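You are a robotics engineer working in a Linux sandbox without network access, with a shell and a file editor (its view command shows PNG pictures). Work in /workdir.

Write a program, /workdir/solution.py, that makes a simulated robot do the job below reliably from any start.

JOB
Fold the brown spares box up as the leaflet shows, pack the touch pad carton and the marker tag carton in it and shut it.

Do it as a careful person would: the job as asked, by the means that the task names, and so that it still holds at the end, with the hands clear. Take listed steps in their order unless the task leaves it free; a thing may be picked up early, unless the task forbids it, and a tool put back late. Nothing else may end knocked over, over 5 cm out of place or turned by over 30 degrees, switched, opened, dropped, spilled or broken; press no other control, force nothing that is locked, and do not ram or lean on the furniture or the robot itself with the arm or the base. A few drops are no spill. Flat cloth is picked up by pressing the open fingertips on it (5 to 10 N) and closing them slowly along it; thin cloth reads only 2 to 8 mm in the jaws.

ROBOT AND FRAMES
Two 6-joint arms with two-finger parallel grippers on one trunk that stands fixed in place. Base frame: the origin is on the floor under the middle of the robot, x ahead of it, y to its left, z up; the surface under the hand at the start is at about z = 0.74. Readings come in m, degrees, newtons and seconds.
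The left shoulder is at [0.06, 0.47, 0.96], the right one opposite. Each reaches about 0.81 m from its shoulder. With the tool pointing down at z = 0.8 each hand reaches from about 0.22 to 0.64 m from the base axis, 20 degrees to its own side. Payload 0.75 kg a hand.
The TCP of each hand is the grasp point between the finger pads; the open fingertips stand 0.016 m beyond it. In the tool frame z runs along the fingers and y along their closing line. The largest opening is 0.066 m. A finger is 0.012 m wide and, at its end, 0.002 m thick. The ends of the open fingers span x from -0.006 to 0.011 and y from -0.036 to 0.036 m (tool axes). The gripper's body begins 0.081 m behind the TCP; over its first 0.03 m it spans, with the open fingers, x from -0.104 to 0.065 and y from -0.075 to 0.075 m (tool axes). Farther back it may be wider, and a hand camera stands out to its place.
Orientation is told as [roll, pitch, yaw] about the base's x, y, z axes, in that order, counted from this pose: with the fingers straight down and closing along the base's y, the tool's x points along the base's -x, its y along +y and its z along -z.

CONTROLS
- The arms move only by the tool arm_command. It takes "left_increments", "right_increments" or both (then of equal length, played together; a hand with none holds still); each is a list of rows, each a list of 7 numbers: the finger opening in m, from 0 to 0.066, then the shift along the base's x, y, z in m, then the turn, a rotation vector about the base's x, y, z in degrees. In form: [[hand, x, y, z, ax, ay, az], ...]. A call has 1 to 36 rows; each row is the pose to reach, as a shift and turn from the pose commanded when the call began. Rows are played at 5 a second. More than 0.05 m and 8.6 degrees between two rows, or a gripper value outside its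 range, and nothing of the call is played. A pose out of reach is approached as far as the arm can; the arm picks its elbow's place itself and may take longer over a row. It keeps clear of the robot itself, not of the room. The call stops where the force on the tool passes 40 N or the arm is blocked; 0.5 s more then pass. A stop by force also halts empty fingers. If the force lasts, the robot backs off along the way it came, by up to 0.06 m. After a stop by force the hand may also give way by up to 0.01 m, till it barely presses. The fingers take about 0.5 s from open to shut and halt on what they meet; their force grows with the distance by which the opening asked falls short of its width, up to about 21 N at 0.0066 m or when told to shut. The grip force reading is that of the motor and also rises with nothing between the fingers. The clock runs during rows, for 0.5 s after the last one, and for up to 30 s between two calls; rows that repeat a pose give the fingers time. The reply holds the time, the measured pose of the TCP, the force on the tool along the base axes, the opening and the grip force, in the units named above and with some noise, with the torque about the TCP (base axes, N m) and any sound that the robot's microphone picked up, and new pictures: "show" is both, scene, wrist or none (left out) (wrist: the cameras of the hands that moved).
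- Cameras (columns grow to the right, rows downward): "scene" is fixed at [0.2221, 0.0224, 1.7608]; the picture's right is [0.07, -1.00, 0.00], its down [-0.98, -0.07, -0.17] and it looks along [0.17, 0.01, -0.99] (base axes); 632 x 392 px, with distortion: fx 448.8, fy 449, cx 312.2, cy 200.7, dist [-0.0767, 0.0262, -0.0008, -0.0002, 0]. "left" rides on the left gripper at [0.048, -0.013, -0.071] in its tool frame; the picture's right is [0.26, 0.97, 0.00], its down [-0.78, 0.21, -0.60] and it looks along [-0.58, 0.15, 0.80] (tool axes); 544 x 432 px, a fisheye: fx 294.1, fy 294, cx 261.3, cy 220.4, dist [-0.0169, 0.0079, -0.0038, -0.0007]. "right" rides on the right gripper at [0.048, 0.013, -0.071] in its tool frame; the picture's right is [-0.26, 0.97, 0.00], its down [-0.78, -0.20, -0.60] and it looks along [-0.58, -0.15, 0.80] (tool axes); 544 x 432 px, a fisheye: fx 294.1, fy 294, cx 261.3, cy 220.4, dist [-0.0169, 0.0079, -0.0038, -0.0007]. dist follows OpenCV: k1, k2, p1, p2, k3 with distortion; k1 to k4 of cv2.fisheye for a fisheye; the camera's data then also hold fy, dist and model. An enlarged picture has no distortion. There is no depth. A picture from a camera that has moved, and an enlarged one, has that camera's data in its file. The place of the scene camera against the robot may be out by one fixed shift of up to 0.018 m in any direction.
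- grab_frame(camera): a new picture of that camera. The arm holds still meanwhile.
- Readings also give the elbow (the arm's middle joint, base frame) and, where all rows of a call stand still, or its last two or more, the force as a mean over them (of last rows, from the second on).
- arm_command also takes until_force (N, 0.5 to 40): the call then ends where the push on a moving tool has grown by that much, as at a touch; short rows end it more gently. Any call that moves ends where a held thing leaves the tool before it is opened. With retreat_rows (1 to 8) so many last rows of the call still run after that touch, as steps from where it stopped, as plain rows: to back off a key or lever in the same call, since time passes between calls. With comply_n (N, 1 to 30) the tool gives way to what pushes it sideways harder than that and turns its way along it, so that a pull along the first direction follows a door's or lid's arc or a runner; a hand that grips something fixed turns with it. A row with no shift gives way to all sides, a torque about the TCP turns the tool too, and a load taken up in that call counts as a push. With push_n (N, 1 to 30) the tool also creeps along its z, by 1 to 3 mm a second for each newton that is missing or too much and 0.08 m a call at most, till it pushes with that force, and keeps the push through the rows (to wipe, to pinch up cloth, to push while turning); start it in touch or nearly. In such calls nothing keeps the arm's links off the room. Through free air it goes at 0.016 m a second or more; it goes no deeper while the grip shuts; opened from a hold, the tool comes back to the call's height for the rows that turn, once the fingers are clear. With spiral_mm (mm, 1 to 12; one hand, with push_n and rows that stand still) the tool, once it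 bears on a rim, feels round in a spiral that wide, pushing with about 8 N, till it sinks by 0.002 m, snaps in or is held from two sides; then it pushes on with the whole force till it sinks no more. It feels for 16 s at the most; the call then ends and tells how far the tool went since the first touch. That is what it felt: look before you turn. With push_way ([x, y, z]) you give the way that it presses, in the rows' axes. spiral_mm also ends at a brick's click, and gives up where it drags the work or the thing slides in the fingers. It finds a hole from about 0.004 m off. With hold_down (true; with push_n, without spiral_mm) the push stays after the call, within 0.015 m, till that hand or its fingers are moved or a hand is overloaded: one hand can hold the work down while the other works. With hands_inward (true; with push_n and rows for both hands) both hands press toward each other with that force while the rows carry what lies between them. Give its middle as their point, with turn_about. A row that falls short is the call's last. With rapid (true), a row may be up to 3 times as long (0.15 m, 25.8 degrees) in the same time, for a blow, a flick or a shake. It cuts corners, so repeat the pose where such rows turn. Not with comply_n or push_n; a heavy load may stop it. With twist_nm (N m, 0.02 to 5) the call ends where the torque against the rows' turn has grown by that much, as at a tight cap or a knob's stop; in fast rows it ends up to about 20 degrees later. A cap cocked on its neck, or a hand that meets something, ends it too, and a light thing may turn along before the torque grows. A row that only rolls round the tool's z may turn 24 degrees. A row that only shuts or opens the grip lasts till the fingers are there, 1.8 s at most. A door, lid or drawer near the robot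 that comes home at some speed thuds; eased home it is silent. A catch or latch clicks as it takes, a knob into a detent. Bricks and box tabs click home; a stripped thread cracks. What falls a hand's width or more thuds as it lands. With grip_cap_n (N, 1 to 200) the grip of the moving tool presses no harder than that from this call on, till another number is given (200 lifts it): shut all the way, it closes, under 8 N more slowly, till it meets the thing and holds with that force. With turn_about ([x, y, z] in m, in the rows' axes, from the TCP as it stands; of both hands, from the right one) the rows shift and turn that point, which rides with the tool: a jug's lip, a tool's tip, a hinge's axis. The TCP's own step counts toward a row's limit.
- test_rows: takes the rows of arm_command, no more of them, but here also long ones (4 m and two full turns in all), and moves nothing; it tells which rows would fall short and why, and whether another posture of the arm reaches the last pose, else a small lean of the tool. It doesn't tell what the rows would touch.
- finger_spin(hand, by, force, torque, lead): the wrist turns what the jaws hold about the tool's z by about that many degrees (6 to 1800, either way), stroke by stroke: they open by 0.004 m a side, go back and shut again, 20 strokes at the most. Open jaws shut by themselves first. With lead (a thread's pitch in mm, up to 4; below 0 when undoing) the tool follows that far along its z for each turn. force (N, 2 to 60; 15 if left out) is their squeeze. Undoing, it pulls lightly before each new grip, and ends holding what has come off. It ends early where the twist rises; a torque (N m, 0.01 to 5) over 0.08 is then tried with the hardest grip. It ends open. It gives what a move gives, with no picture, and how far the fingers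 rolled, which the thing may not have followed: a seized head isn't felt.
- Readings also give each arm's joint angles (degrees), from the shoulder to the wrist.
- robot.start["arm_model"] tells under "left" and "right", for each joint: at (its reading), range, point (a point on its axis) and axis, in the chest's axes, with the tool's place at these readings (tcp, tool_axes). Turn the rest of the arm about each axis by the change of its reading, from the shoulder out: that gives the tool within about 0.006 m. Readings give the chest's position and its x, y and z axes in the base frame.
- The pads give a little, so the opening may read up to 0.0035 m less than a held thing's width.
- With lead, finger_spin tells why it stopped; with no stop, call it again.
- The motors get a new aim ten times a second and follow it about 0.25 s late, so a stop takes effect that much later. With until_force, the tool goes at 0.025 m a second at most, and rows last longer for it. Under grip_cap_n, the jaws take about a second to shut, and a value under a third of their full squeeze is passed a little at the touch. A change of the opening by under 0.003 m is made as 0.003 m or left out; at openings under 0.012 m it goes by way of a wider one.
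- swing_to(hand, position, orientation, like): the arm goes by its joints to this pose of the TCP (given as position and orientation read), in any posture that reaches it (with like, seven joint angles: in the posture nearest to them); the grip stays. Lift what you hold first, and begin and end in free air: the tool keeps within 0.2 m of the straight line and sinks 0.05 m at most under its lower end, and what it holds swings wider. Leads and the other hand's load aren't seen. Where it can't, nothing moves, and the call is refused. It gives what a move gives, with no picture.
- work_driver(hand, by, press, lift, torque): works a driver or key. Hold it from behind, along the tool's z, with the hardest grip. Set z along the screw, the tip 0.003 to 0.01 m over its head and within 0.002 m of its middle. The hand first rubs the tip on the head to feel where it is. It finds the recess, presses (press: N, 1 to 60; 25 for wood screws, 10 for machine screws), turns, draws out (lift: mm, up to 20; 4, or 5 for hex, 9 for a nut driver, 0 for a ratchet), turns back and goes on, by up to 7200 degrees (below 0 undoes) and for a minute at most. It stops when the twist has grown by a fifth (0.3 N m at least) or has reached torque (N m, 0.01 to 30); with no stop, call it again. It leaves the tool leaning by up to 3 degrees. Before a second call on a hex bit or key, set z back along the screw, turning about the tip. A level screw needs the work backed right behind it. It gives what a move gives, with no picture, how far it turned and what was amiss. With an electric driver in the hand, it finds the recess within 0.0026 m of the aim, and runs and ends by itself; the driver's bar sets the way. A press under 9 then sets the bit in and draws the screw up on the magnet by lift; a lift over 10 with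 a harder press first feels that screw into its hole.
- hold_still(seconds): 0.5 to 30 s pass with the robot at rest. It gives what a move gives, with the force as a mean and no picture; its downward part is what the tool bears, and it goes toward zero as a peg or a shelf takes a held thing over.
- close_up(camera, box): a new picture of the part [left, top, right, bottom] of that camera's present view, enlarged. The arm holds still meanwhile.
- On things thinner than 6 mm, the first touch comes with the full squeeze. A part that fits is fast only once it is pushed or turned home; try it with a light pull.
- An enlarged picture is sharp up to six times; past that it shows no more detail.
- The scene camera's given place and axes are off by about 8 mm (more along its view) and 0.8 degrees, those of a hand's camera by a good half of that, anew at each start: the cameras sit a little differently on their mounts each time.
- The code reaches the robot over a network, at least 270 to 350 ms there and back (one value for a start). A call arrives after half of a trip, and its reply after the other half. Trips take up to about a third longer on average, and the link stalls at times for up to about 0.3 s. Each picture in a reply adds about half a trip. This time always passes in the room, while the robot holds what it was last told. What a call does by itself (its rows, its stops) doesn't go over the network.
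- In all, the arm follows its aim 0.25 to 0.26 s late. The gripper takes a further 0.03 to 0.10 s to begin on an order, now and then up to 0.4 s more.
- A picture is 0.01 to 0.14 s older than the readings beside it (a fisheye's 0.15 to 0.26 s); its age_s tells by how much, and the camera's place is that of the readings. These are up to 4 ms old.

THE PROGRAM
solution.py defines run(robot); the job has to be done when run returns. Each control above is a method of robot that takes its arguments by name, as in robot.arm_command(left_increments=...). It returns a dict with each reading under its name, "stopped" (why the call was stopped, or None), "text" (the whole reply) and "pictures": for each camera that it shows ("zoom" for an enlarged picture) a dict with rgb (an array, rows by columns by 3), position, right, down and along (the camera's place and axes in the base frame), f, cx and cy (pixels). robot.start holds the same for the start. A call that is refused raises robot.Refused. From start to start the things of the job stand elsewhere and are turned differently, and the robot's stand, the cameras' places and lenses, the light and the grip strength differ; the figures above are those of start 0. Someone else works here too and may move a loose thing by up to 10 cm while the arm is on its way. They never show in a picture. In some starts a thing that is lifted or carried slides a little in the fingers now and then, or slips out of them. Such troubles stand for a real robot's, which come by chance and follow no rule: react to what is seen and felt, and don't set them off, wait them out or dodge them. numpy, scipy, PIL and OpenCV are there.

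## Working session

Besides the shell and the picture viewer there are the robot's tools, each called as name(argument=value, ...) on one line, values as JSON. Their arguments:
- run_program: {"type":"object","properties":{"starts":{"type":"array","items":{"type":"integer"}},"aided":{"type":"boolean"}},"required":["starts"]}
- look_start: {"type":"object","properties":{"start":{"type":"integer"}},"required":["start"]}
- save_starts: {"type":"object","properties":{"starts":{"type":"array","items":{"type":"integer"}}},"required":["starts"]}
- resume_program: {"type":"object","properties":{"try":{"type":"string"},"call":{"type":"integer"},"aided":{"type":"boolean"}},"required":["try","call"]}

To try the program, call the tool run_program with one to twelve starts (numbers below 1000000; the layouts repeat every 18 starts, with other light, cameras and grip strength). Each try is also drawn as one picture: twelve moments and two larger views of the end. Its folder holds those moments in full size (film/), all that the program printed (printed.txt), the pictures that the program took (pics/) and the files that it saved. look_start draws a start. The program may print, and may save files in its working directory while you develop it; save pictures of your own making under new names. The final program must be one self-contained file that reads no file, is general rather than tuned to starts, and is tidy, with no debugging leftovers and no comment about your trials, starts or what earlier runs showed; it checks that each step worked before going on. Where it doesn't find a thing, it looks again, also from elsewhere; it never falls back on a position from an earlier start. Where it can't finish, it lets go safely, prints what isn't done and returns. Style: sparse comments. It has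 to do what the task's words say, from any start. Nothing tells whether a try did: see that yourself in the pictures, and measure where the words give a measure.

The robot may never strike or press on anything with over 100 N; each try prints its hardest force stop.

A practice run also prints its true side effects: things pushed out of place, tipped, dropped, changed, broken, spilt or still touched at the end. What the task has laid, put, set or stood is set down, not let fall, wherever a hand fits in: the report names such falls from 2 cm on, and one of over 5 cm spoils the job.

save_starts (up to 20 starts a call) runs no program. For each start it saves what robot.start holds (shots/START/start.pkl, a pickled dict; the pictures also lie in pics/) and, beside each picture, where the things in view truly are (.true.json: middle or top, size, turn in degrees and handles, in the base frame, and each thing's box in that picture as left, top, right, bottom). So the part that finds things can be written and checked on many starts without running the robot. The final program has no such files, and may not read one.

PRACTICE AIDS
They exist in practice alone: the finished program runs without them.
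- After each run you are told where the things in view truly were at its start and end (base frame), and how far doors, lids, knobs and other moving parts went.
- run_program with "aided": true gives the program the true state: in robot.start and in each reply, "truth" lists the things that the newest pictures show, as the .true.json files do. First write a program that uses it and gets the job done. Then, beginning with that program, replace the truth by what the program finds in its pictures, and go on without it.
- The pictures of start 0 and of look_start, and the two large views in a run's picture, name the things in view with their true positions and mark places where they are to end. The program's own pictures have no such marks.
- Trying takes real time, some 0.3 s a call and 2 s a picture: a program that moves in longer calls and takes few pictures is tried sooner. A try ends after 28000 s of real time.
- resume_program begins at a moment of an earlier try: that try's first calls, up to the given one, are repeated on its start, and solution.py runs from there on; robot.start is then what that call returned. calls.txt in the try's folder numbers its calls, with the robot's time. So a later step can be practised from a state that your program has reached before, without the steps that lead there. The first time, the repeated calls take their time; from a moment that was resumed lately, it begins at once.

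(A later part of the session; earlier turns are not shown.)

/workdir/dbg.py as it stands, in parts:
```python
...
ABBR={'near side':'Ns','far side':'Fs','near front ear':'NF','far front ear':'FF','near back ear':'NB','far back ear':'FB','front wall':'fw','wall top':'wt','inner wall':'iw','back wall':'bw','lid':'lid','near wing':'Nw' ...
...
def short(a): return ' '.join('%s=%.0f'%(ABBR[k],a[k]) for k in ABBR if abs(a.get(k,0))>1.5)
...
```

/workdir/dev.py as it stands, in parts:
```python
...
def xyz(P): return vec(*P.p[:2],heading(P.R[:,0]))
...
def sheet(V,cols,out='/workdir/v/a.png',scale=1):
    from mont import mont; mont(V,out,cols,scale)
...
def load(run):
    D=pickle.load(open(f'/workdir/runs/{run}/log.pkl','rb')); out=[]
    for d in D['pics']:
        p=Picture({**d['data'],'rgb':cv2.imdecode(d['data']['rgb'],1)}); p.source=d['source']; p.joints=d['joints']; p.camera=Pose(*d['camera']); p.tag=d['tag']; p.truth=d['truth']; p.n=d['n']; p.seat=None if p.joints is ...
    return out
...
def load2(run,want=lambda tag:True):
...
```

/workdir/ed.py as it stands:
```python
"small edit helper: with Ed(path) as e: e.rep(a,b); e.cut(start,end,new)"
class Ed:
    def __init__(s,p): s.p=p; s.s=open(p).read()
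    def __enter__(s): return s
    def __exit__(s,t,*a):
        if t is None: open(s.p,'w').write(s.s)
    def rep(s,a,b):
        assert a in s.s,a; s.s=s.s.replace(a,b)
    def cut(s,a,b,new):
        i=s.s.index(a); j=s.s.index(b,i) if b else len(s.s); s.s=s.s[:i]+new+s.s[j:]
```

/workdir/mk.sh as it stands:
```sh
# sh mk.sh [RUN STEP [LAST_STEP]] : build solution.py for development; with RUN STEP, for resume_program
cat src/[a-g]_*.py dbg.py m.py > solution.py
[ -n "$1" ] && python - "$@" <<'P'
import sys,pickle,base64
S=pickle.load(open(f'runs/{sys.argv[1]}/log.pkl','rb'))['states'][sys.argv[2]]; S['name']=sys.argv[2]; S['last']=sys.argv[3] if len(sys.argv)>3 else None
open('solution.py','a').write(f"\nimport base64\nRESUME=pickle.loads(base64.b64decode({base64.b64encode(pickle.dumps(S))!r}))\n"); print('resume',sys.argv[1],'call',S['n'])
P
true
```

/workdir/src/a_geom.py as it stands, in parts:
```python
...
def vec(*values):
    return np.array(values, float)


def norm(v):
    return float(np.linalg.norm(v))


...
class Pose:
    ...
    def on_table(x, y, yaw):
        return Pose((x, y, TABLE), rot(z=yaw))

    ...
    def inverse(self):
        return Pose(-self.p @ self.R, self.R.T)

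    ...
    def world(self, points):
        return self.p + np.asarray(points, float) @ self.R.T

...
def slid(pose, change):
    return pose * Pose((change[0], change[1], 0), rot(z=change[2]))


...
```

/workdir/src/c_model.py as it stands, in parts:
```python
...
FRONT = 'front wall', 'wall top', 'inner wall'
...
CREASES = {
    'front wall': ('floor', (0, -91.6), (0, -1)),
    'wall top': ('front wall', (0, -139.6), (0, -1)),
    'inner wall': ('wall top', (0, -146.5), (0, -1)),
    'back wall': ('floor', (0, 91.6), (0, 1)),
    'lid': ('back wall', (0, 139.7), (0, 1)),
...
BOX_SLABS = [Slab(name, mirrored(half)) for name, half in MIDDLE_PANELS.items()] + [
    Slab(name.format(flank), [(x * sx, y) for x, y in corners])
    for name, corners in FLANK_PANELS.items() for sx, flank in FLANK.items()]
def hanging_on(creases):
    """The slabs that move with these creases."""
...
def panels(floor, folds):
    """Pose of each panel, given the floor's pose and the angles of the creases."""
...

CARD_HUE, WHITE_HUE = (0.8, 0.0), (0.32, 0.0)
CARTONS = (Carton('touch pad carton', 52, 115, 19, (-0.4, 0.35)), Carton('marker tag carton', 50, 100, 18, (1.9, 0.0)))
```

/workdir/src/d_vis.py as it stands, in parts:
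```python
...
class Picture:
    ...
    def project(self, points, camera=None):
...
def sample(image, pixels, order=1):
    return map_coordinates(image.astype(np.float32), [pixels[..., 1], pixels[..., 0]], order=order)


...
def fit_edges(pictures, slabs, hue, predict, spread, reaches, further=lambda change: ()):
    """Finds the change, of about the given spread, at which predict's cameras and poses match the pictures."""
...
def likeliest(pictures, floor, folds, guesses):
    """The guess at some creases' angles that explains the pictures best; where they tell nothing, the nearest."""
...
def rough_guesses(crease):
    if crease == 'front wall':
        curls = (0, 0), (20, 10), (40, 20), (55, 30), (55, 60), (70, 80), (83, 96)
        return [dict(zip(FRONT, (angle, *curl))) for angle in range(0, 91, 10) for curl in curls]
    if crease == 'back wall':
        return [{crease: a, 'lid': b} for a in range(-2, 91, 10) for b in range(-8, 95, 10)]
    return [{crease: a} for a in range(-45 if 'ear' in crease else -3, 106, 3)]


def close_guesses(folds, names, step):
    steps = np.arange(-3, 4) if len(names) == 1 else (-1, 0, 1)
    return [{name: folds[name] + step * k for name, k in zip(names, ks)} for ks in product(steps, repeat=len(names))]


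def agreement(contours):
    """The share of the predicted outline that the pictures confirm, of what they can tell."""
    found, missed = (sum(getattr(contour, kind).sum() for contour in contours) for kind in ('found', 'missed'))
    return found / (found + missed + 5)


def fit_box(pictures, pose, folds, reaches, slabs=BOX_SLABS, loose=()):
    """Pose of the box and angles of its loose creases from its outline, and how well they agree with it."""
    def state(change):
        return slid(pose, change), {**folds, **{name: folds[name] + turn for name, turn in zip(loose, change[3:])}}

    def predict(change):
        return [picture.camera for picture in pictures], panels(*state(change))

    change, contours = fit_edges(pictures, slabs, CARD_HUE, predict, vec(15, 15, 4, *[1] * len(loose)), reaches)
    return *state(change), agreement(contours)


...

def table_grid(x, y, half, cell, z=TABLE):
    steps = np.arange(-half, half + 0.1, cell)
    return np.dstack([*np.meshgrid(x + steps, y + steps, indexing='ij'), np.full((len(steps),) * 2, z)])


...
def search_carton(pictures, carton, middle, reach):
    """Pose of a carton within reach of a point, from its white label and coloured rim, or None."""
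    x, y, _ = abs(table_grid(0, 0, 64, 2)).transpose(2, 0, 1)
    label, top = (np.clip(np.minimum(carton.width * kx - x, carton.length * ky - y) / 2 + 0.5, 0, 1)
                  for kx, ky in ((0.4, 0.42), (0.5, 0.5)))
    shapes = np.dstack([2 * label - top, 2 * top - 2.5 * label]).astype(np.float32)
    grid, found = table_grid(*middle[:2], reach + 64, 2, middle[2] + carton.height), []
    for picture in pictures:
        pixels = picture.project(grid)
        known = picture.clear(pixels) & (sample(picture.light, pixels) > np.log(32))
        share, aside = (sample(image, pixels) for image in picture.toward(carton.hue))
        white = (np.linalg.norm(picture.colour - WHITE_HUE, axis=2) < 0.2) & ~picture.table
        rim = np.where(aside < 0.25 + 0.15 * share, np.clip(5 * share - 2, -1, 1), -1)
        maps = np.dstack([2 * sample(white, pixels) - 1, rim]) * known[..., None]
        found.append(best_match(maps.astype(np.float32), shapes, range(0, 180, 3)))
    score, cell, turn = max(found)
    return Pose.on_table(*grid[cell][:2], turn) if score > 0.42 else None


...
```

run_program(starts=[3,7,10], aided=true)

```text
start 3: the program ran to its end; ended at 1141 s after 267 calls; force stops 0; side effects: none; picture: runs/055_start3/film.png
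truly, at the start (base frame, m): brown spares box middle [0.466, 0.038, 0.741], turned 15.0 degrees; touch pad carton middle [0.341, -0.302, 0.749], turned -11.0 degrees; brown spares box inside top [0.466, 0.04, 0.743], turned 15.0 degrees; marker tag carton middle [0.533, -0.267, 0.749], turned -124.0 degrees; brown spares box left back ear middle [0.329, 0.12, 0.741], turned to 0.0 degrees (shut 90.0, open 0.0); brown spares box left side middle [0.359, 0.009, 0.741], turned to 0.0 degrees (shut 90.0, open 0.0); brown spares box back wall middle [0.435, 0.15, 0.741], turned to -0.0 degrees (shut 90.0, open 0.0); brown spares box left front ear middle [0.391, -0.105, 0.741], turned to -0.0 degrees (shut 90.0, open 0.0); brown spares box left lid wing middle [0.308, 0.232, 0.741], turned to 0.0 degrees (shut 90.0, open 0.0); brown spares box lid middle [0.406, 0.256, 0.741], turned to 0.0 degrees (shut 90.0, open 0.0); tennis ball middle [0.479, -0.414, 0.777], turned -64.0 degrees; brown spares box inner wall middle [0.511, -0.126, 0.741], turned to 0.0 degrees (shut 90.0, open 0.0); brown spares box wall top middle [0.504, -0.1, 0.741], turned to -0.0 degrees (shut 90.0, open 0.0); brown spares box front wall middle [0.497, -0.074, 0.741], turned to -0.0 degrees (shut 90.0, open 0.0); brown spares box right back ear middle [0.542, 0.178, 0.741], turned to 0.0 degrees (shut 90.0, open 0.0); brown spares box right side middle [0.573, 0.067, 0.741], turned to 0.0 degrees (shut 90.0, open 0.0)
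truly, at the end (base frame, m): brown spares box middle [0.408, 0.029, 0.741], turned 0.0 degrees; brown spares box wall top middle [0.408, -0.059, 0.79], turned to 83.1 degrees (shut 90.0, open 0.0); brown spares box front wall middle [0.408, -0.063, 0.766], turned to 89.4 degrees (shut 90.0, open 0.0); brown spares box inner wall middle [0.408, -0.055, 0.767], turned to 96.0 degrees (shut 90.0, open 0.0); brown spares box lid flap middle [0.408, -0.051, 0.77], turned to 86.9 degrees (shut 90.0, open 0.0); brown spares box lid middle [0.408, 0.036, 0.789], turned to 92.6 degrees (shut 90.0, open 0.0); brown spares box left lid wing middle [0.325, 0.034, 0.771], turned to 87.8 degrees (shut 90.0, open 0.0); brown spares box left side middle [0.322, 0.03, 0.766], turned to 89.9 degrees (shut 90.0, open 0.0); tennis ball middle [0.485, -0.448, 0.777], turned -57.0 degrees; small black dish middle [0.486, -0.45, 0.75], turned -56.0 degrees; brown spares box right lid wing middle [0.491, 0.033, 0.771], turned to 87.7 degrees (shut 90.0, open 0.0); brown spares box right side middle [0.495, 0.029, 0.766], turned to 89.3 degrees (shut 90.0, open 0.0); brown spares box back wall middle [0.409, 0.122, 0.766], turned to 87.3 degrees (shut 90.0, open 0.0)
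truly, parts that move: brown spares box left back ear turns from 90 (shut) to 0 (open) degrees: 0 at the start, -32.5 to 154.1 on the way, 89.4 at the end; brown spares box left side turns from 90 (shut) to 0 (open) degrees: 0 at the start, 0 to 147.9 on the way, 89.9 at the end; brown spares box back wall turns from 90 (shut) to 0 (open) degrees: -0 at the start, -2.3 to 90.5 on the way, 87.3 at the end; brown spares box left front ear turns from 90 (shut) to 0 (open) degrees: -0 at the start, -32.6 to 153.1 on the way, 89.6 at the end; brown spares box left lid wing turns from 90 (shut) to 0 (open) degrees: 0 at the start, 0 to 147.7 on the way, 87.8 at the end; brown spares box lid turns from 90 (shut) to 0 (open) degrees: 0 at the start, -2 to 92.6 on the way, 92.6 at the end; brown spares box inner wall turns from 90 (shut) to 0 (open) degrees: 0 at the start, 0 to 111.9 on the way, 96 at the end; brown spares box wall top turns from 90 (shut) to 0 (open) degrees: -0 at the start, -0 to 97.6 on the way, 83.1 at the end
  #107 ['heard: click, click']
  fit 0.01
Looking again, since the touch pad carton has moved.
  (in pack, state 19, #177-182)
Looking again, since the touch pad carton has moved.
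  (in pack, state 20, #184-189)
Looking again, since the touch pad carton has moved.
  (in pack, state 21, #191-196)
Looking again, since the touch pad carton has moved.
  (in pack, state 22, #198-203)
Looking again, since the touch pad carton has moved.
  (in pack, state 23, #205-210)
Looking again, since the touch pad carton has moved.
  (in pack, state 24, #212-217)
Looking again, since the box seems to have moved.
  (in pack, state 26, #229-239)
The box is folded, packed and shut.
tries
222111111111122
== fold_side+1 #33 [391.4  39.9   0.7] Fs=17 FF=3 FB=4 ERR Fs-9
== fold_front #111 [392.4  41.2   2.1] fw=89 wt=93 iw=88 ERR wt+12 iw-10
== raise_back #124 [396.7  35.   -0.2] bw=40 ERR wt+12 iw-10
== fold_wing+1 #132 [396.4  35.8   0.1] bw=32 lid=5 Fw=85 ERR wt+12 iw-10 bw-6
== close_lid #267 [398.4  33.8   0. ] bw=88 lid=92 Nw=95 Fw=90 fl=99 ERR wt+10 Nw+7 fl+12

start 7: the program ran to its end; ended at 824 s after 195 calls; force stops 0; side effects: none; picture: runs/055_start7/film.png
truly, at the start (base frame, m): brown spares box middle [0.479, 0.037, 0.741], turned -5.0 degrees; touch pad carton middle [0.389, -0.313, 0.749], turned -165.0 degrees; brown spares box inside top [0.48, 0.039, 0.743], turned -5.0 degrees; marker tag carton middle [0.63, -0.271, 0.749], turned 64.0 degrees; brown spares box left side middle [0.369, 0.048, 0.741], turned to 0.0 degrees (shut 90.0, open 0.0); brown spares box left front ear middle [0.358, -0.069, 0.741], turned to -0.0 degrees (shut 90.0, open 0.0); brown spares box left back ear middle [0.381, 0.163, 0.741], turned to 0.0 degrees (shut 90.0, open 0.0); brown spares box inner wall middle [0.463, -0.132, 0.741], turned to 0.0 degrees (shut 90.0, open 0.0); brown spares box front wall middle [0.468, -0.078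, 0.741], turned to -0.0 degrees (shut 90.0, open 0.0); brown spares box back wall middle [0.491, 0.153, 0.741], turned to -0.0 degrees (shut 90.0, open 0.0); brown spares box wall top middle [0.466, -0.105, 0.741], turned to -0.0 degrees (shut 90.0, open 0.0); tennis ball middle [0.569, -0.391, 0.777], turned -105.0 degrees; small black dish middle [0.569, -0.391, 0.75], turned -105.0 degrees; brown spares box left lid wing middle [0.401, 0.276, 0.741], turned to 0.0 degrees (shut 90.0, open 0.0); brown spares box right side middle [0.59, 0.027, 0.741], turned to 0.0 degrees (shut 90.0, open 0.0); brown spares box right front ear middle [0.578, -0.09, 0.741], turned to -0.0 degrees (shut 90.0, open 0.0)
truly, at the end (base frame, m): brown spares box inside top [0.406, 0.046, 0.743], turned -2.0 degrees; brown spares box wall top middle [0.403, -0.044, 0.79], turned to 81.1 degrees (shut 90.0, open 0.0); brown spares box front wall middle [0.403, -0.047, 0.766], turned to 89.5 degrees (shut 90.0, open 0.0); brown spares box lid flap middle [0.403, -0.036, 0.771], turned to 87.8 degrees (shut 90.0, open 0.0); brown spares box inner wall middle [0.403, -0.04, 0.767], turned to 97.9 degrees (shut 90.0, open 0.0); brown spares box lid middle [0.406, 0.051, 0.79], turned to 91.9 degrees (shut 90.0, open 0.0); brown spares box left lid wing middle [0.323, 0.051, 0.771], turned to 87.6 degrees (shut 90.0, open 0.0); brown spares box left side middle [0.319, 0.047, 0.766], turned to 89.1 degrees (shut 90.0, open 0.0); brown spares box right lid wing middle [0.488, 0.045, 0.771], turned to 87.7 degrees (shut 90.0, open 0.0); tennis ball middle [0.569, -0.391, 0.777], turned -105.0 degrees; brown spares box right side middle [0.492, 0.042, 0.766], turned to 89.2 degrees (shut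 90.0, open 0.0); brown spares box back wall middle [0.408, 0.137, 0.766], turned to 87.7 degrees (shut 90.0, open 0.0); small black dish middle [0.569, -0.391, 0.75], turned -105.0 degrees
truly, parts that move: brown spares box left side turns from 90 (shut) to 0 (open) degrees: 0 at the start, 0 to 155.2 on the way, 89.1 at the end; brown spares box left front ear turns from 90 (shut) to 0 (open) degrees: -0 at the start, -60.2 to 154 on the way, 89.6 at the end; brown spares box left back ear turns from 90 (shut) to 0 (open) degrees: 0 at the start, -60.2 to 156.6 on the way, 90 at the end; brown spares box inner wall turns from 90 (shut) to 0 (open) degrees: 0 at the start, 0 to 108.3 on the way, 97.9 at the end; brown spares box front wall turns from 90 (shut) to 0 (open) degrees: -0 at the start, -0 to 90.6 on the way, 89.5 at the end; brown spares box back wall turns from 90 (shut) to 0 (open) degrees: -0 at the start, -2.2 to 90.6 on the way, 87.7 at the end; brown spares box wall top turns from 90 (shut) to 0 (open) degrees: -0 at the start, -0 to 97.7 on the way, 81.1 at the end; brown spares box left lid wing turns from 90 (shut) to 0 (open) degrees: 0 at the start, -0.4 to 143.9 on the way, 87.6 at the end
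  fit 0.83
  #107 ['heard: click, click']
Looking again, since the box seems to have moved.
  (in pack, state 16, #157-167)
The box is folded, packed and shut.
tries
12211111111132
== fold_side+1 #29 [389.8  39.    1.5] Fs=21 FB=3 ERR Fs-5
== raise_back #124 [398.   36.7  -0.2] bw=45 lid=-4 ERR bw+6
== fold_wing+1 #132 [398.1  40.6  -0.2] bw=29 lid=8 Fw=83 ERR bw-9 lid+11
== fold_wing-1 #140 [400.2  43.2  -0.9] bw=25 lid=13 Nw=84 ERR bw-12 lid+13
== close_lid #195 [404.1  47.8  -1.2] bw=88 lid=92 Nw=90 Fw=79 fl=92 ERR wt+9 fl+4 Fw-9

start 10: the program ran to its end; ended at 800 s after 187 calls; force stops 0; side effects: none; picture: runs/055_start10/film.png
truly, at the start (base frame, m): brown spares box middle [0.469, 0.052, 0.741], turned -16.0 degrees; touch pad carton middle [0.338, -0.239, 0.749], turned 84.0 degrees; brown spares box inside top [0.47, 0.054, 0.743], turned -16.0 degrees; marker tag carton middle [0.617, -0.281, 0.749], turned -177.0 degrees; brown spares box left side middle [0.362, 0.082, 0.741], turned to 0.0 degrees (shut 90.0, open 0.0); tennis ball middle [0.333, -0.346, 0.777], turned -83.0 degrees; brown spares box inner wall middle [0.423, -0.112, 0.741], turned to 0.0 degrees (shut 90.0, open 0.0); brown spares box left back ear middle [0.394, 0.193, 0.741], turned to 0.0 degrees (shut 90.0, open 0.0); brown spares box wall top middle [0.431, -0.086, 0.741], turned to -0.0 degrees (shut 90.0, open 0.0); small black dish middle [0.333, -0.346, 0.75], turned -83.0 degrees; brown spares box front wall middle [0.438, -0.059, 0.741], turned to -0.0 degrees (shut 90.0, open 0.0); brown spares box left front ear middle [0.331, -0.031, 0.741], turned to -0.0 degrees (shut 90.0, open 0.0); brown spares box back wall middle [0.5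, 0.164, 0.741], turned to -0.0 degrees (shut 90.0, open 0.0); brown spares box right front ear middle [0.544, -0.091, 0.741], turned to -0.0 degrees (shut 90.0, open 0.0); brown spares box left lid wing middle [0.434, 0.3, 0.741], turned to 0.0 degrees (shut 90.0, open 0.0); brown spares box lid middle [0.53, 0.27, 0.741], turned to 0.0 degrees (shut 90.0, open 0.0)
truly, at the end (base frame, m): brown spares box middle [0.4, 0.039, 0.741], turned -1.0 degrees; tennis ball middle [0.333, -0.346, 0.777], turned -83.0 degrees; brown spares box wall top middle [0.399, -0.05, 0.79], turned to 83.4 degrees (shut 90.0, open 0.0); small black dish middle [0.333, -0.346, 0.75], turned -83.0 degrees; brown spares box front wall middle [0.399, -0.053, 0.766], turned to 89.4 degrees (shut 90.0, open 0.0); brown spares box lid flap middle [0.399, -0.042, 0.77], turned to 87.0 degrees (shut 90.0, open 0.0); brown spares box inner wall middle [0.399, -0.046, 0.767], turned to 95.7 degrees (shut 90.0, open 0.0); brown spares box lid middle [0.4, 0.046, 0.79], turned to 92.6 degrees (shut 90.0, open 0.0); brown spares box left lid wing middle [0.317, 0.043, 0.771], turned to 87.8 degrees (shut 90.0, open 0.0); brown spares box left side middle [0.313, 0.039, 0.766], turned to 89.9 degrees (shut 90.0, open 0.0); brown spares box right lid wing middle [0.483, 0.042, 0.771], turned to 87.7 degrees (shut 90.0, open 0.0); brown spares box right side middle [0.487, 0.038, 0.766], turned to 89.2 degrees (shut 90.0, open 0.0); brown spares box back wall middle [0.401, 0.131, 0.766], turned to 87.3 degrees (shut 90.0, open 0.0)
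truly, parts that move: brown spares box left side turns from 90 (shut) to 0 (open) degrees: 0 at the start, 0 to 152.4 on the way, 89.9 at the end; brown spares box inner wall turns from 90 (shut) to 0 (open) degrees: 0 at the start, 0 to 108.9 on the way, 95.7 at the end; brown spares box left back ear turns from 90 (shut) to 0 (open) degrees: 0 at the start, -50.2 to 154.5 on the way, 89.4 at the end; brown spares box wall top turns from 90 (shut) to 0 (open) degrees: -0 at the start, -0 to 98.2 on the way, 83.4 at the end; brown spares box front wall turns from 90 (shut) to 0 (open) degrees: -0 at the start, -0 to 90.6 on the way, 89.4 at the end; brown spares box left front ear turns from 90 (shut) to 0 (open) degrees: -0 at the start, -50.3 to 154.2 on the way, 89.6 at the end; brown spares box back wall turns from 90 (shut) to 0 (open) degrees: -0 at the start, -2.3 to 90.5 on the way, 87.3 at the end; brown spares box right front ear turns from 90 (shut) to 0 (open) degrees: -0 at the start, -27.9 to 155.6 on the way, 89.6 at the end
  #111 ['heard: click, click']
The box is folded, packed and shut.
tries
32211111111122
== fold_side+1 #38 [395.4  37.2   0.2] Fs=20 ERR Fs-5
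== fold_wing+1 #136 [396.1  37.9  -0.2] bw=35 lid=4 Fw=85 ERR bw-4
== close_lid #187 [398.9  36.6  -0.3] bw=87 lid=92 Nw=95 Fw=66 fl=102 ERR Nw+7 fl+15 Fw-22
```

```bash
cd /workdir; grep "^==\|^--" runs/055_start3/trace.txt | grep -v "^--" | cut -c1-110 | sed -n 1,22p; rm -f v/a.png; python - <<'E'
from dev import *
D=pickle.load(open('runs/055_start3/log.pkl','rb'))
for d in D['pics']:
    T={t['name']:t for t in d['truth']}
    s=' '.join('%s(%.0f,%.0f)'%(k[:6],T[k]['centre'][0]*1e3,T[k]['centre'][1]*1e3) for k in('tennis ball','touch pad carton','marker tag carton') if k in T)
    for k in('tennis ball','touch pad carton','marker tag carton'):
        if k in T:
            c=np.array(T[k]['centre'])*1e3
            if k not in globals().setdefault('L',{}) or abs(L[k]-c).max()>2: print(d['n'],d['tag'],k,c,T[k]['yaw'],T[k]['tilt']); L[k]=c
G=load2('055_start3',lambda t:t=='pack'); V=[]
for g in G:
    for p in g['pics']:
        if p.source=='right' and (p.n<185 or 218<p.n<240): V.append(cv2.putText(cv2.cvtColor(p.data['rgb'],cv2.COLOR_RGB2BGR),str(p.n),(5,20),0,.7,(0,255,255),2))
sheet(V,3,scale=.7)
E
```

```text
== move_home #18 [413.2  31.1   0.9] 
== move_home #22 [393.3  39.7   0.9] 
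== fold_side+1 #33 [391.4  39.9   0.7] Fs=17 FF=3 FB=4 ERR Fs-9
== fold_side+1 #44 [387.8  38.7   1.8] Fs=88 FF=-16 FB=-15
== fold_side-1 #55 [393.   36.5   2.2] Ns=26
== fold_side-1 #66 [391.8  39.6   2. ] Ns=86 NF=-14 NB=-13
== fold_ear+1+1 #74 [386.5  39.2   2.8] FB=91
== fold_ear+1-1 #82 [384.8  39.8   1.5] FF=91
== fold_ear-1+1 #90 [387.9  37.1  -1.1] NB=90
== fold_ear-1-1 #98 [392.   40.2   1.1] NF=86
== fold_front #111 [392.4  41.2   2.1] fw=89 wt=93 iw=88 ERR wt+12 iw-10
== raise_back #124 [396.7  35.   -0.2] bw=40 ERR wt+12 iw-10
== fold_wing+1 #132 [396.4  35.8   0.1] bw=32 lid=5 Fw=85 ERR wt+12 iw-10 bw-6
== fold_wing-1 #140 [397.7  36.2   0. ] bw=30 lid=9 Nw=85 ERR wt+12 iw-10 bw-7
== fold_flap #147 [398.1  36.8  -0.3] bw=27 lid=12 fl=54 ERR wt+12 iw-10 bw-9 lid+11
== pack #158 [400.5  36.5   0.6]  ERR FB+9 wt+12 iw-10
== pack #170 [ 390.2 -289.7  -13.7]  ERR FB+9 wt+12 iw-10
== move_home #177 [396.6  33.7   0. ]  ERR FB+9 wt+11 iw-9
== pack #184 [396.5  33.8   0. ]  ERR FB+9 wt+11 iw-9
== pack #191 [396.7  33.8   0. ]  ERR FB+9 wt+11 iw-9
== pack #198 [396.7  33.9   0. ]  ERR FB+9 wt+11 iw-9
== pack #205 [396.7  33.8   0. ]  ERR FB+9 wt+11 iw-9
4 cal tennis ball [ 479. -414.  777.] -64.0 0
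4 cal touch pad carton [ 341. -302.  749.] -11.0 0
4 cal marker tag carton [ 533. -267.  749.] -124.0 0
154 pack touch pad carton [443.  86. 825.] 178.0 0
157 pack. touch pad carton [442.  80. 777.] 178.0 26
165 pack. touch pad carton [ 437. -275.  752.] 160.0 0
165 pack. marker tag carton [ 546. -281.  749.] -108.0 0
168 pack. tennis ball [ 485. -447.  777.] -57.0 0
176 move_home. touch pad carton [439.  57. 752.] 173.0 0
225 pack touch pad carton [441.  30. 825.] 179.0 1
228 pack. touch pad carton [440.  29. 752.] -180.0 0
235 pack marker tag carton [375.  35. 825.] 1.0 0
240 pack. marker tag carton [ 545. -283.  749.] -108.0 0
247 pack marker tag carton [376.  33. 826.] 0.0 0
250 pack. marker tag carton [376.  33. 752.] 0.0 0
```

View /workdir/v/a.png

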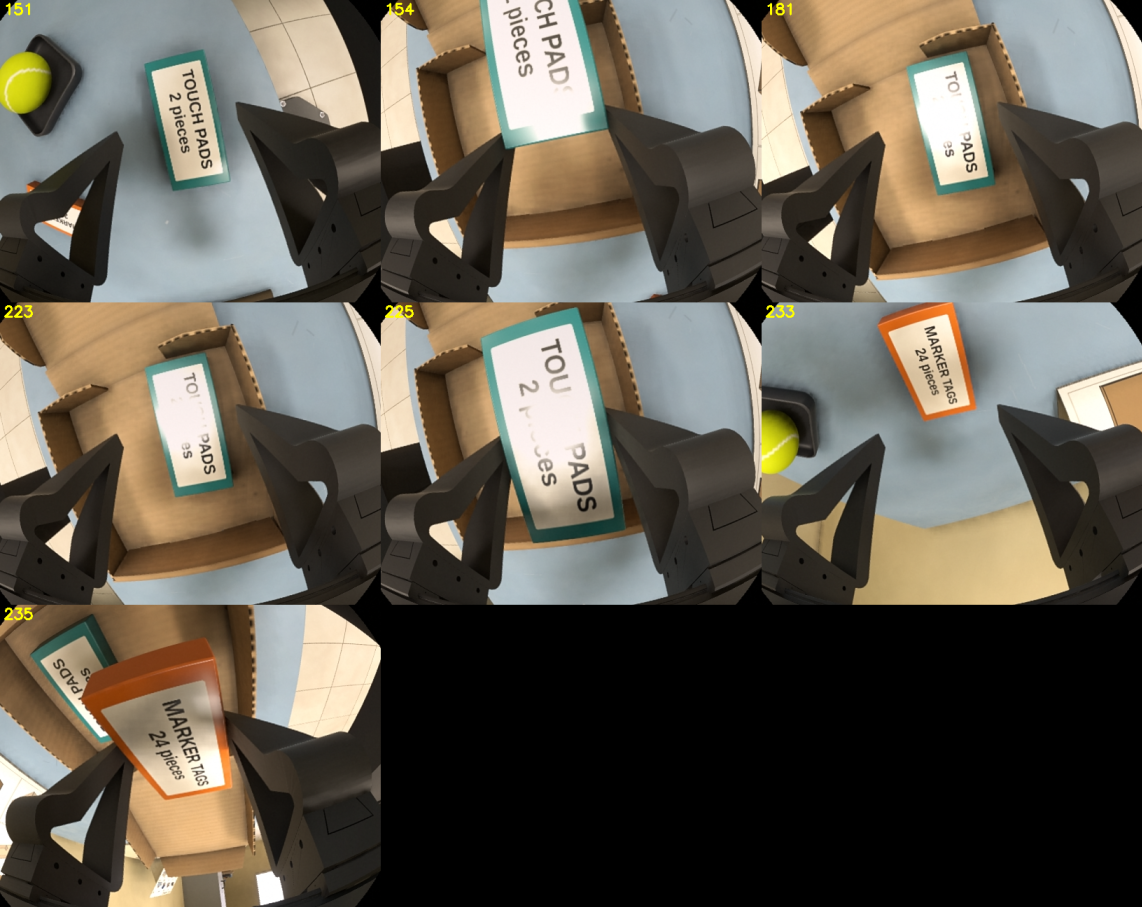

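```bash
cd /workdir; awk -F'[# ]' '/^#/{if($2>=149&&$2<=176)print}' runs/055_start3/trace.txt | cut -c1-170;  rm -f v/a.png; python - <<'E'
from dev import *
G=load2('055_start3',lambda t:t[:4]=='pack'); V=[]
for g in G:
    for p in g['pics']:
        if 156<p.n<168: 
            v=cv2.cvtColor(p.data['rgb'],cv2.COLOR_RGB2BGR); k=400/v.shape[1]; V.append(cv2.putText(cv2.resize(v,None,fx=k,fy=k,interpolation=cv2.INTER_AREA),str(p.n)+p.source,(5,20),0,.7,(0,255,255),2))
sheet(V,4)
E
```

```text
#149 t624 pack [398.4  36.8  -0. ] 
#151 t641 pack [398.2  36.9  -0.1] R[ -65.7 -335.    79.4] o65.9 F[2 3 3] 
#152 t646 pack [398.2  36.9  -0.1] R[ -65.3 -332.5    5.1] o51.1 F[-3 -1  4] 
#153 t651 pack [398.1  36.7  -0. ] R[ -22.7 -190.3   82.1] o51.1 F[-10  -7   2] 
#154 t656 pack [398.2  36.7  -0.1] R[35.1  0.4 81.4] o51.1 F[ -9 -12   2] 
#155 t660 pack [398.2  37.4  -0.1] R[35.  -0.2 10.3] o51.1 F[-8 -9  4] tilt1 FB=84
#156 t664 pack [400.1  36.5   0.6] R[32.6 -0.4 99. ] o57.0 F[ 2  1 -6] 
#157 t668 pack. [400.1  36.5   0.6] L[-69.5 332.3 310.1] o65.9 F[-7 -1 -6] R[ -76.7 -244.5  246.9] o65.9 F[8 5 0] 
#159 t675 pack [400.2  36.5   0.7] L[-94.5 464.9 260.2] o65.9 F[8 1 3] R[-107.8 -534.6  259. ] o65.9 F[6 0 2] 
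#160 t675 pack [400.2  36.5   0.7] 
#162 t694 pack [409.   46.7   1.2] R[36.1 48.9 51.1] o0.0 F[ 8 11 12] bw=27
#163 t700 pack [ 400.  -118.    -6.8] R[30.1 -1.1 24.7] o0.0 F[ 5 10  5] 
#164 t706 pack [ 391.  -288.9  -13.7] R[ 31.6  -5.6 107. ] o0.0 F[ 1  0 -6] 
#165 t709 pack. [ 391.  -288.9  -13.7] L[-216.1  624.   310. ] o65.9 F[-6 -2 -4] R[-81.4  63.8 247.7] o65.9 F[ 6  6 -1] 
#167 t714 pack. [ 391.  -289.   -13.8] L[-275.6  745.   259.7] o65.9 F[7 2 3] R[ -38.8 -228.   261.5] o65.9 F[8 1 1] 
#168 t714 pack. [ 391.  -289.   -13.8] 
#169 t719 pack. [ 391.  -288.9  -13.7] L[-151.9  322.   308.7] o65.9 F[-7  5 -2] R[ -12.4 -236.9  247.8] o65.9 F[-6  2 -2] bw=29
#171 t726 move_home [ 391.  -289.   -13.8] R[  0.6 -89.   76.4] o44.0 F[2 0 4] 
#172 t731 move_home [ 390.1 -289.9  -13.7] R[  0.1 -88.1  11.6] o8.1 F[-4 -3  3] wt=82
#173 t737 move_home [ 393.7 -128.5   -7.4] R[  0.1 -87.6  12.6] o8.1 F[-5 -7  3] 
#174 t743 move_home [396.7  33.5  -0. ] R[ -0.3 -87.8  12. ] o8.1 F[ -8 -11   2] 
#175 t746 move_home [396.7  33.9   0. ] R[ -2.2 -86.5 100.3] o40.3 F[ 2  2 -6] 
#176 t749 move_home. [396.8  33.8   0. ] L[-72.7 332.1 308.3] o65.9 F[ 8 -1  2] R[ -72.  -243.4  247.7] o65.9 F[8 5 2] 
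```

View /workdir/v/a.png

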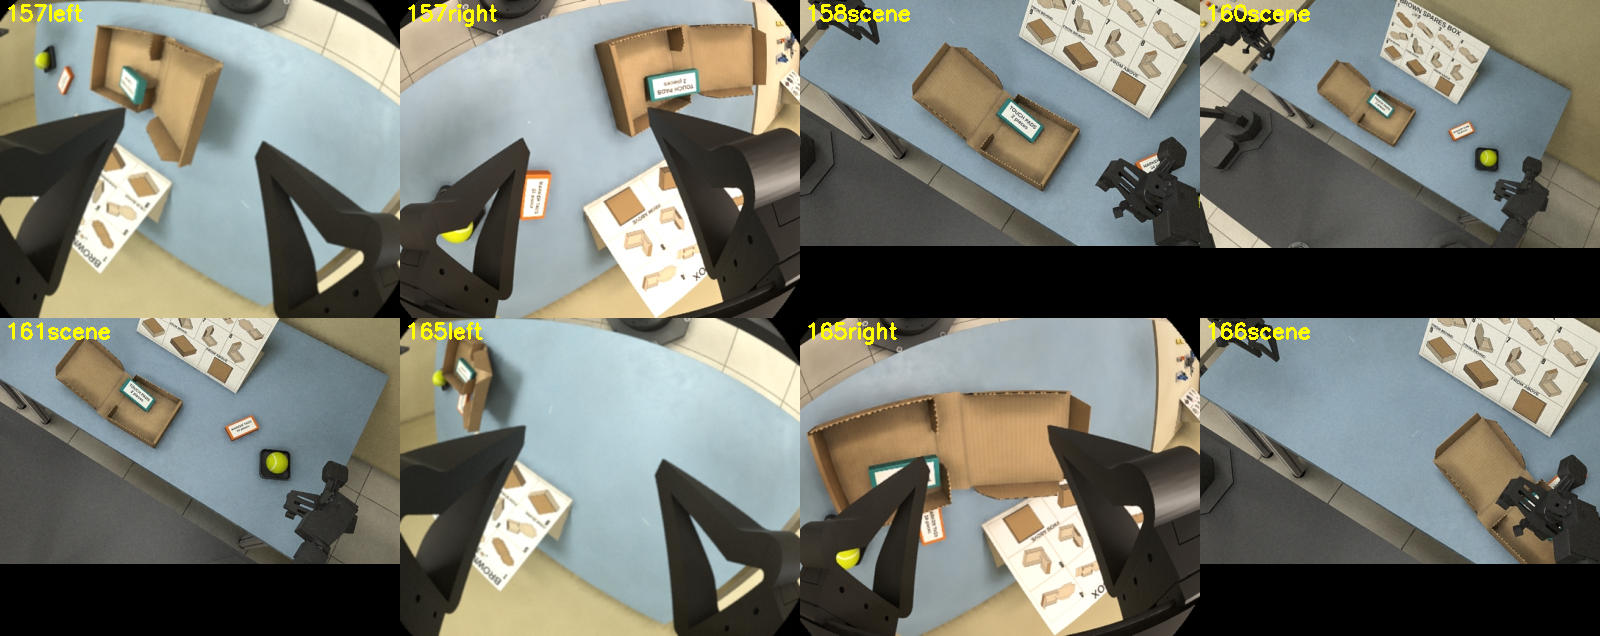

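```bash
cd /workdir; cat > t2.py <<'E'
from dev import *
import dev
bm=dev.best_match
def spy(*a):
    r=bm(*a); print('   score %.2f'%r[0],end=''); return r
dev.best_match=spy
for g in load2('055_start3',lambda t:t=='pack'):
    for p in g['pics']:
        if p.n in(151,181,188,223):
            T=[t for t in g['truth'] if t['name']==CARTONS[0].name][0]; P=g['gauge']*Pose.on_table(T['centre'][0]*1e3,T['centre'][1]*1e3,T['yaw'])
            search_carton([p],CARTONS[0],P.p,30); logs=np.log(p.data['rgb']+4.); 
            X=P.world([(-15,0,21),(0,-52,21),(0,52,21),(23,0,21),(-23,0,21)]); print(p.n,p.table.mean().round(2),(logs[...,0]-logs[...,2]-p.colour[...,0]).mean().round(2),*[np.r_[[sample(p.colour[...,k],p.project(X)) for k in(0,1)]].T])
        if p.n==235:
            r=fit_box([p],g['box'],g['folds'],(24,10,5)); print(xyz(g['box'].inverse()*r[0]),r[2])
for run,tags in (('055_start3',('fold_side+1.','fold_wing-1.','fold_flap.')),('055_start7',('raise_back.','fold_wing-1.'))):
  for g in load2(run,lambda t:t in tags)[:4]:
    a=g['angles']; P=g['pose']; print(run,g['tag'],short(a))
    if 'side' in g['tag']:
        if a['far side']>60: continue
        print('  edge fit',fit_box(g['pics'],P,a,(8,4,3),loose=['far side']*1)[1]['far side'], likeliest(g['pics'],P,a,[{'far side':k} for k in range(10,40)]))
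        continue
    pose,f,fit=fit_box(g['pics'],P,a,(30,14,6,3),[s for s in BOX_SLABS if s not in hanging_on(['back wall'])]); print('  tray',xyz(P.inverse()*pose),fit)
    print('  ',likeliest(g['pics'],P,a,rough_guesses('back wall')),likeliest(g['pics'],P,a,[{'back wall':a['back wall']+k,'lid':a['lid']-1.25*k} for k in range(-14,15,2)]))
E
python t2.py
```

```text
   score 0.76151 0.46 -0.09 [[ 0.3  0. ]
 [-0.7  0.4]
 [-0.5  0.4]
 [-0.5  0.4]
 [-0.2  0.3]]
   score 0.29181 0.22 -0.1 [[ 0.1 -0. ]
 [-0.2  0.2]
 [-0.5  0.4]
 [ 0.1 -0. ]
 [-0.   0.1]]
   score 0.25188 0.23 -0.1 [[ 0.1 -0. ]
 [-0.3  0.2]
 [-0.5  0.4]
 [ 0.1 -0. ]
 [-0.   0.1]]
   score 0.62223 0.2 -0.1 [[ 0.2 -0. ]
 [-0.3  0.2]
 [-0.5  0.4]
 [ 0.1 -0. ]
 [-0.   0.1]]
[-1.3 -0.7 -0.3] 0.47126436781609193
055_start3 fold_side+1. Fs=26
  edge fit 25.05805206659064 {'far side': 23}
055_start3 fold_side+1. Fs=87 FF=-15 FB=-15
055_start3 fold_wing-1. Ns=90 Fs=89 NF=90 FF=90 NB=90 FB=91 fw=90 wt=81 iw=98 bw=36 Nw=87 Fw=85 fl=-3
  tray [-0.3  0.3  0. ] 0.7808764940239044
   {'back wall': 28, 'lid': 12} {'back wall': 32.38269181909259, 'lid': 5.6}
055_start3 fold_flap. Ns=90 Fs=89 NF=90 FF=90 NB=90 FB=91 fw=90 wt=82 iw=98 bw=36 Nw=87 Fw=85 fl=57
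  tray [-0.7  0.1 -0. ] 0.7837301587301587
   {'back wall': 28, 'lid': 12} {'back wall': 33.57677022883949, 'lid': 2.9}
055_start7 raise_back. Ns=90 Fs=90 NF=90 FF=90 NB=91 FB=90 fw=90 wt=81 iw=98 bw=39 lid=3
  tray [-0.1 -0.1  0.1] 0.782258064516129
   {'back wall': 48, 'lid': -8} {'back wall': 37.40363124372553, 'lid': 5.4}
055_start7 fold_wing-1. Ns=90 Fs=89 NF=90 FF=90 NB=91 FB=89 fw=90 wt=81 iw=98 bw=37 Nw=84 Fw=84 fl=-8
  tray [-0.3 -0.2  0.1] 0.782258064516129
   {'back wall': 28, 'lid': 12} {'back wall': 33.01094656500679, 'lid': 4.6}
```

```bash
cd /workdir; python - <<'E'
from ed import Ed
with Ed('src/d_vis.py') as e:
    e.cut('def close_guesses(','def agreement(','')
    e.cut('def fit_box(','def table_grid(','''def fit_box(pictures, pose, folds, reaches, slabs=BOX_SLABS, play=()):
    """The box's pose and creases, each within about its play, from its outline; and how well they agree with it."""
    play = dict(play)

    def state(change):
        return slid(pose, change), {**folds, **{name: folds[name] + turn for name, turn in zip(play, change[3:])}}

    def predict(change):
        return [picture.camera for picture in pictures], panels(*state(change))

    change, contours = fit_edges(pictures, slabs, CARD_HUE, predict, vec(15, 15, 4, *play.values()), reaches)
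    return *state(change), agreement(contours)


def measure_box(pictures, pose, folds, worked):
    """Like fit_box, where the worked creases may stand at any angle."""
    steady = [slab for slab in BOX_SLABS if slab not in hanging_on(worked)]
    pose, folds, _ = fit_box(pictures, pose, folds, (30, 14, 6, 3), steady)
    play, lone = dict.fromkeys(CREASES, 1), []
    for crease in worked:
        guess = likeliest(pictures, pose, folds, rough_guesses(crease))
        folds.update(guess)
        play.update(dict.fromkeys(guess, 2 if len(guess) == 1 else 6))
        lone += [crease] * (len(guess) == 1)
    pose, folds, fit = fit_box(pictures, pose, folds, (16, 8, 4, 3), play=play)
    for crease in lone:
        folds.update(likeliest(pictures, pose, folds, [{crease: folds[crease] + turn} for turn in range(-3, 4)]))
    return pose, folds, fit


''')
    e.rep("        white = (np.linalg.norm(picture.colour - WHITE_HUE, axis=2) < 0.2) & ~picture.table\n","""        glaring = picture.light > np.percentile(picture.light[picture.table], 40) + 0.25 if picture.table.any() else False
        white = (np.linalg.norm(picture.colour - WHITE_HUE, axis=2) < 0.26) & (glaring | ~picture.table)
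""")
    e.rep("for a in range(-2, 91, 10) for b in range(-8, 95, 10)]","for a in range(-2, 91, 10) for b in range(-8, 96, 5)]")
with Ed('src/c_model.py') as e:
    e.rep("(0.32, 0.0)","(0.28, 0.0)")
E
cat > t.py <<'E'
from dev import *
W={'cal':[],'drag':[],'prise+1':['far side'],'side+1':['far side','far front ear','far back ear'],'prise-1':['near side'],'side-1':['near side','near front ear','near back ear'],
'ear+1+1':['far back ear'],'ear+1-1':['far front ear'],'ear-1+1':['near back ear'],'ear-1-1':['near front ear'],'front':['front wall'],'back':['back wall'],'wing+1':['far wing','back wall'],'wing-1':['near wing','back wall'],'flap':['flap','back wall'],'shut':['back wall','flap'],'press':['back wall'],'pack0':[],'pack1':[],'flap2':['flap'],'shut2':['back wall','flap'],'press2':['back wall']}
W.update({'fold_'+k:v for k,v in W.items()}); W.update(move_home=[],raise_back=['back wall'],pack=[],close_lid=['back wall','flap','far wing','near wing'])
for run in sys.argv[1:]:
    print(run); prev=None
    for g in load2(run,lambda t:t[:-1] in W and t.endswith('.')):
        if len(g['pics'])<3 or norm(g['pose'].p-g['box'].p)>60: continue
        t=time.time(); w=W[g['tag'][:-1]]; f=dict(g['folds'])
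        if prev:
            f={k:(v if (k in w and k!='back wall') or 'clos' in g['tag'] or g['tag'][:4] in('shut','pres','back','rais') or ('front.' in g['tag'] and k in FRONT) else prev[0][k]) for k,v in f.items()}
        pose,f,fit=measure_box(g['pics'],g['box'],f,w); prev=(f,g['angles'])
        e={k:f[k]-g['angles'].get(k,0) for k in f}; d=xyz(g['pose'].inverse()*pose)
        F=lambda v:np.array2string(v,formatter={'float':lambda v:'%.1f'%v})
        bad=' '.join('%s%.0f%+.0f'%(ABBR[k],g['angles'].get(k,0),v) for k,v in e.items() if abs(v)>(2.5 if k in w or k=='lid' else 5) and k not in FRONT[1:])
        if bad or fit<.93 or abs(d*(1,1,3)).max()>1.5: print(' %-8s%.2f'%(g['tag'],fit),F(d),bad,'%.0fs'%(time.time()-t))
E
time python t.py 055_start3 055_start10 049_start2 044_start14 > /tmp/o1 & python t.py 055_start7 044_start12 049_start5 046_start14 > /tmp/o2; wait; cat /tmp/o1 /tmp/o2
```

```text
055_start3
 fold_side+1.0.99 [-0.0 0.0 -0.0] Fs26-7 FF0+3 3s
 fold_ear-1-1.0.99 [-0.1 -0.0 -0.0] NF90-4 5s
 pack.   0.99 [0.2 0.0 0.1] FB84+9 3s
 pack.   0.98 [-0.9 -0.8 0.1] FB84+10 4s
 move_home.0.99 [-0.2 0.0 -0.0] FB84+10 2s
 pack.   0.99 [-0.3 0.1 0.0] FB84+9 1s
 pack.   0.99 [-0.1 0.1 0.0] FB84+10 2s
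 pack.   0.99 [-0.1 0.1 0.0] FB84+9 2s
 pack.   0.99 [-0.1 0.0 0.0] FB84+10 1s
 pack.   0.99 [-0.3 -0.0 -0.0] FB84+10 3s
 pack.   0.99 [-0.2 -0.1 0.0] FB84+10 2s
 pack.   0.99 [0.0 0.1 0.1] FB84+9 2s
 pack.   0.99 [-0.0 0.2 0.1] FB84+9 2s
 pack.   0.99 [0.2 0.0 0.1] FB84+9 1s
 close_lid.0.98 [-0.2 -0.3 -0.2] fl91+6 Fw88+6 12s
 close_lid.0.98 [-0.3 -0.5 -0.1] lid93+5 fl87+12 Fw88+5 Nw88+5 11s
055_start10
 fold_side+1.0.99 [-0.6 -0.1 -0.0] Fs25-5 7s
 close_lid.0.99 [-0.3 -0.4 -0.2] fl94+3 16s
 close_lid.0.99 [-0.0 -0.4 -0.1] fl87+15 Fw88-22 Nw88+5 9s
049_start2
 prise+1.0.99 [0.4 -0.1 -0.0] Fs1-3 3s
 prise+1.0.99 [0.2 -0.2 -0.1] Fs25-3 3s
 back.   0.99 [0.2 -0.7 0.1] FB88-5 6s
044_start14
 prise+1.0.99 [0.6 0.7 -0.0] Fs6-5 3s
 ear-1+1.0.99 [-0.3 0.5 -0.1] NB89+3 2s
 ear-1-1.0.99 [0.3 0.6 -0.1] NF87-3 2s
 shut.   0.91 [0.2 -0.7 -0.0] fl37+10 6s
 press.  0.88 [0.3 -0.6 -0.1] fl37+51 6s
055_start7
 fold_side+1.0.99 [-0.5 -0.4 -0.0] Fs26-4 7s
 fold_ear+1-1.0.99 [-0.1 -0.2 0.1] FB84+6 2s
 fold_ear-1+1.0.99 [-0.2 -0.5 -0.0] FB84+6 3s
 fold_ear-1-1.0.99 [-0.2 -0.5 0.0] FB84+6 4s
 fold_front.0.99 [-0.2 -0.2 0.1] FB84+6 4s
 fold_flap.0.99 [-0.2 -0.7 0.1] bw36-3 lid-0+4 8s
 pack.   0.98 [-0.3 -0.2 0.0] lid-1+3 2s
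 close_lid.0.98 [-0.2 -0.2 0.0] fl93+3 Fw87-3 9s
 close_lid.0.99 [-0.1 -0.4 -0.2] fl88+4 Fw88-7 13s
044_start12
 prise+1.0.99 [0.3 0.2 0.1] Fs26-5 2s
 ear+1+1.0.97 [-0.3 0.2 0.0] FF-22-6 2s
 wing+1. 0.99 [0.5 0.3 0.2] Fw85+3 10s
 flap.   0.99 [0.7 0.2 0.2] fl45-3 8s
 shut.   0.99 [0.3 -0.0 0.1] fl91+6 12s
049_start5
046_start14
 shut2.  0.96 [0.7 -0.7 -0.0] fw89+6 bw26-6 lid45+7 fl54+5 7s
 press2. 0.94 [0.8 -0.7 0.0] lid45+3 fl54+34 6s
real	6m47.887s
user	4m38.333s
sys	0m1.299s
```

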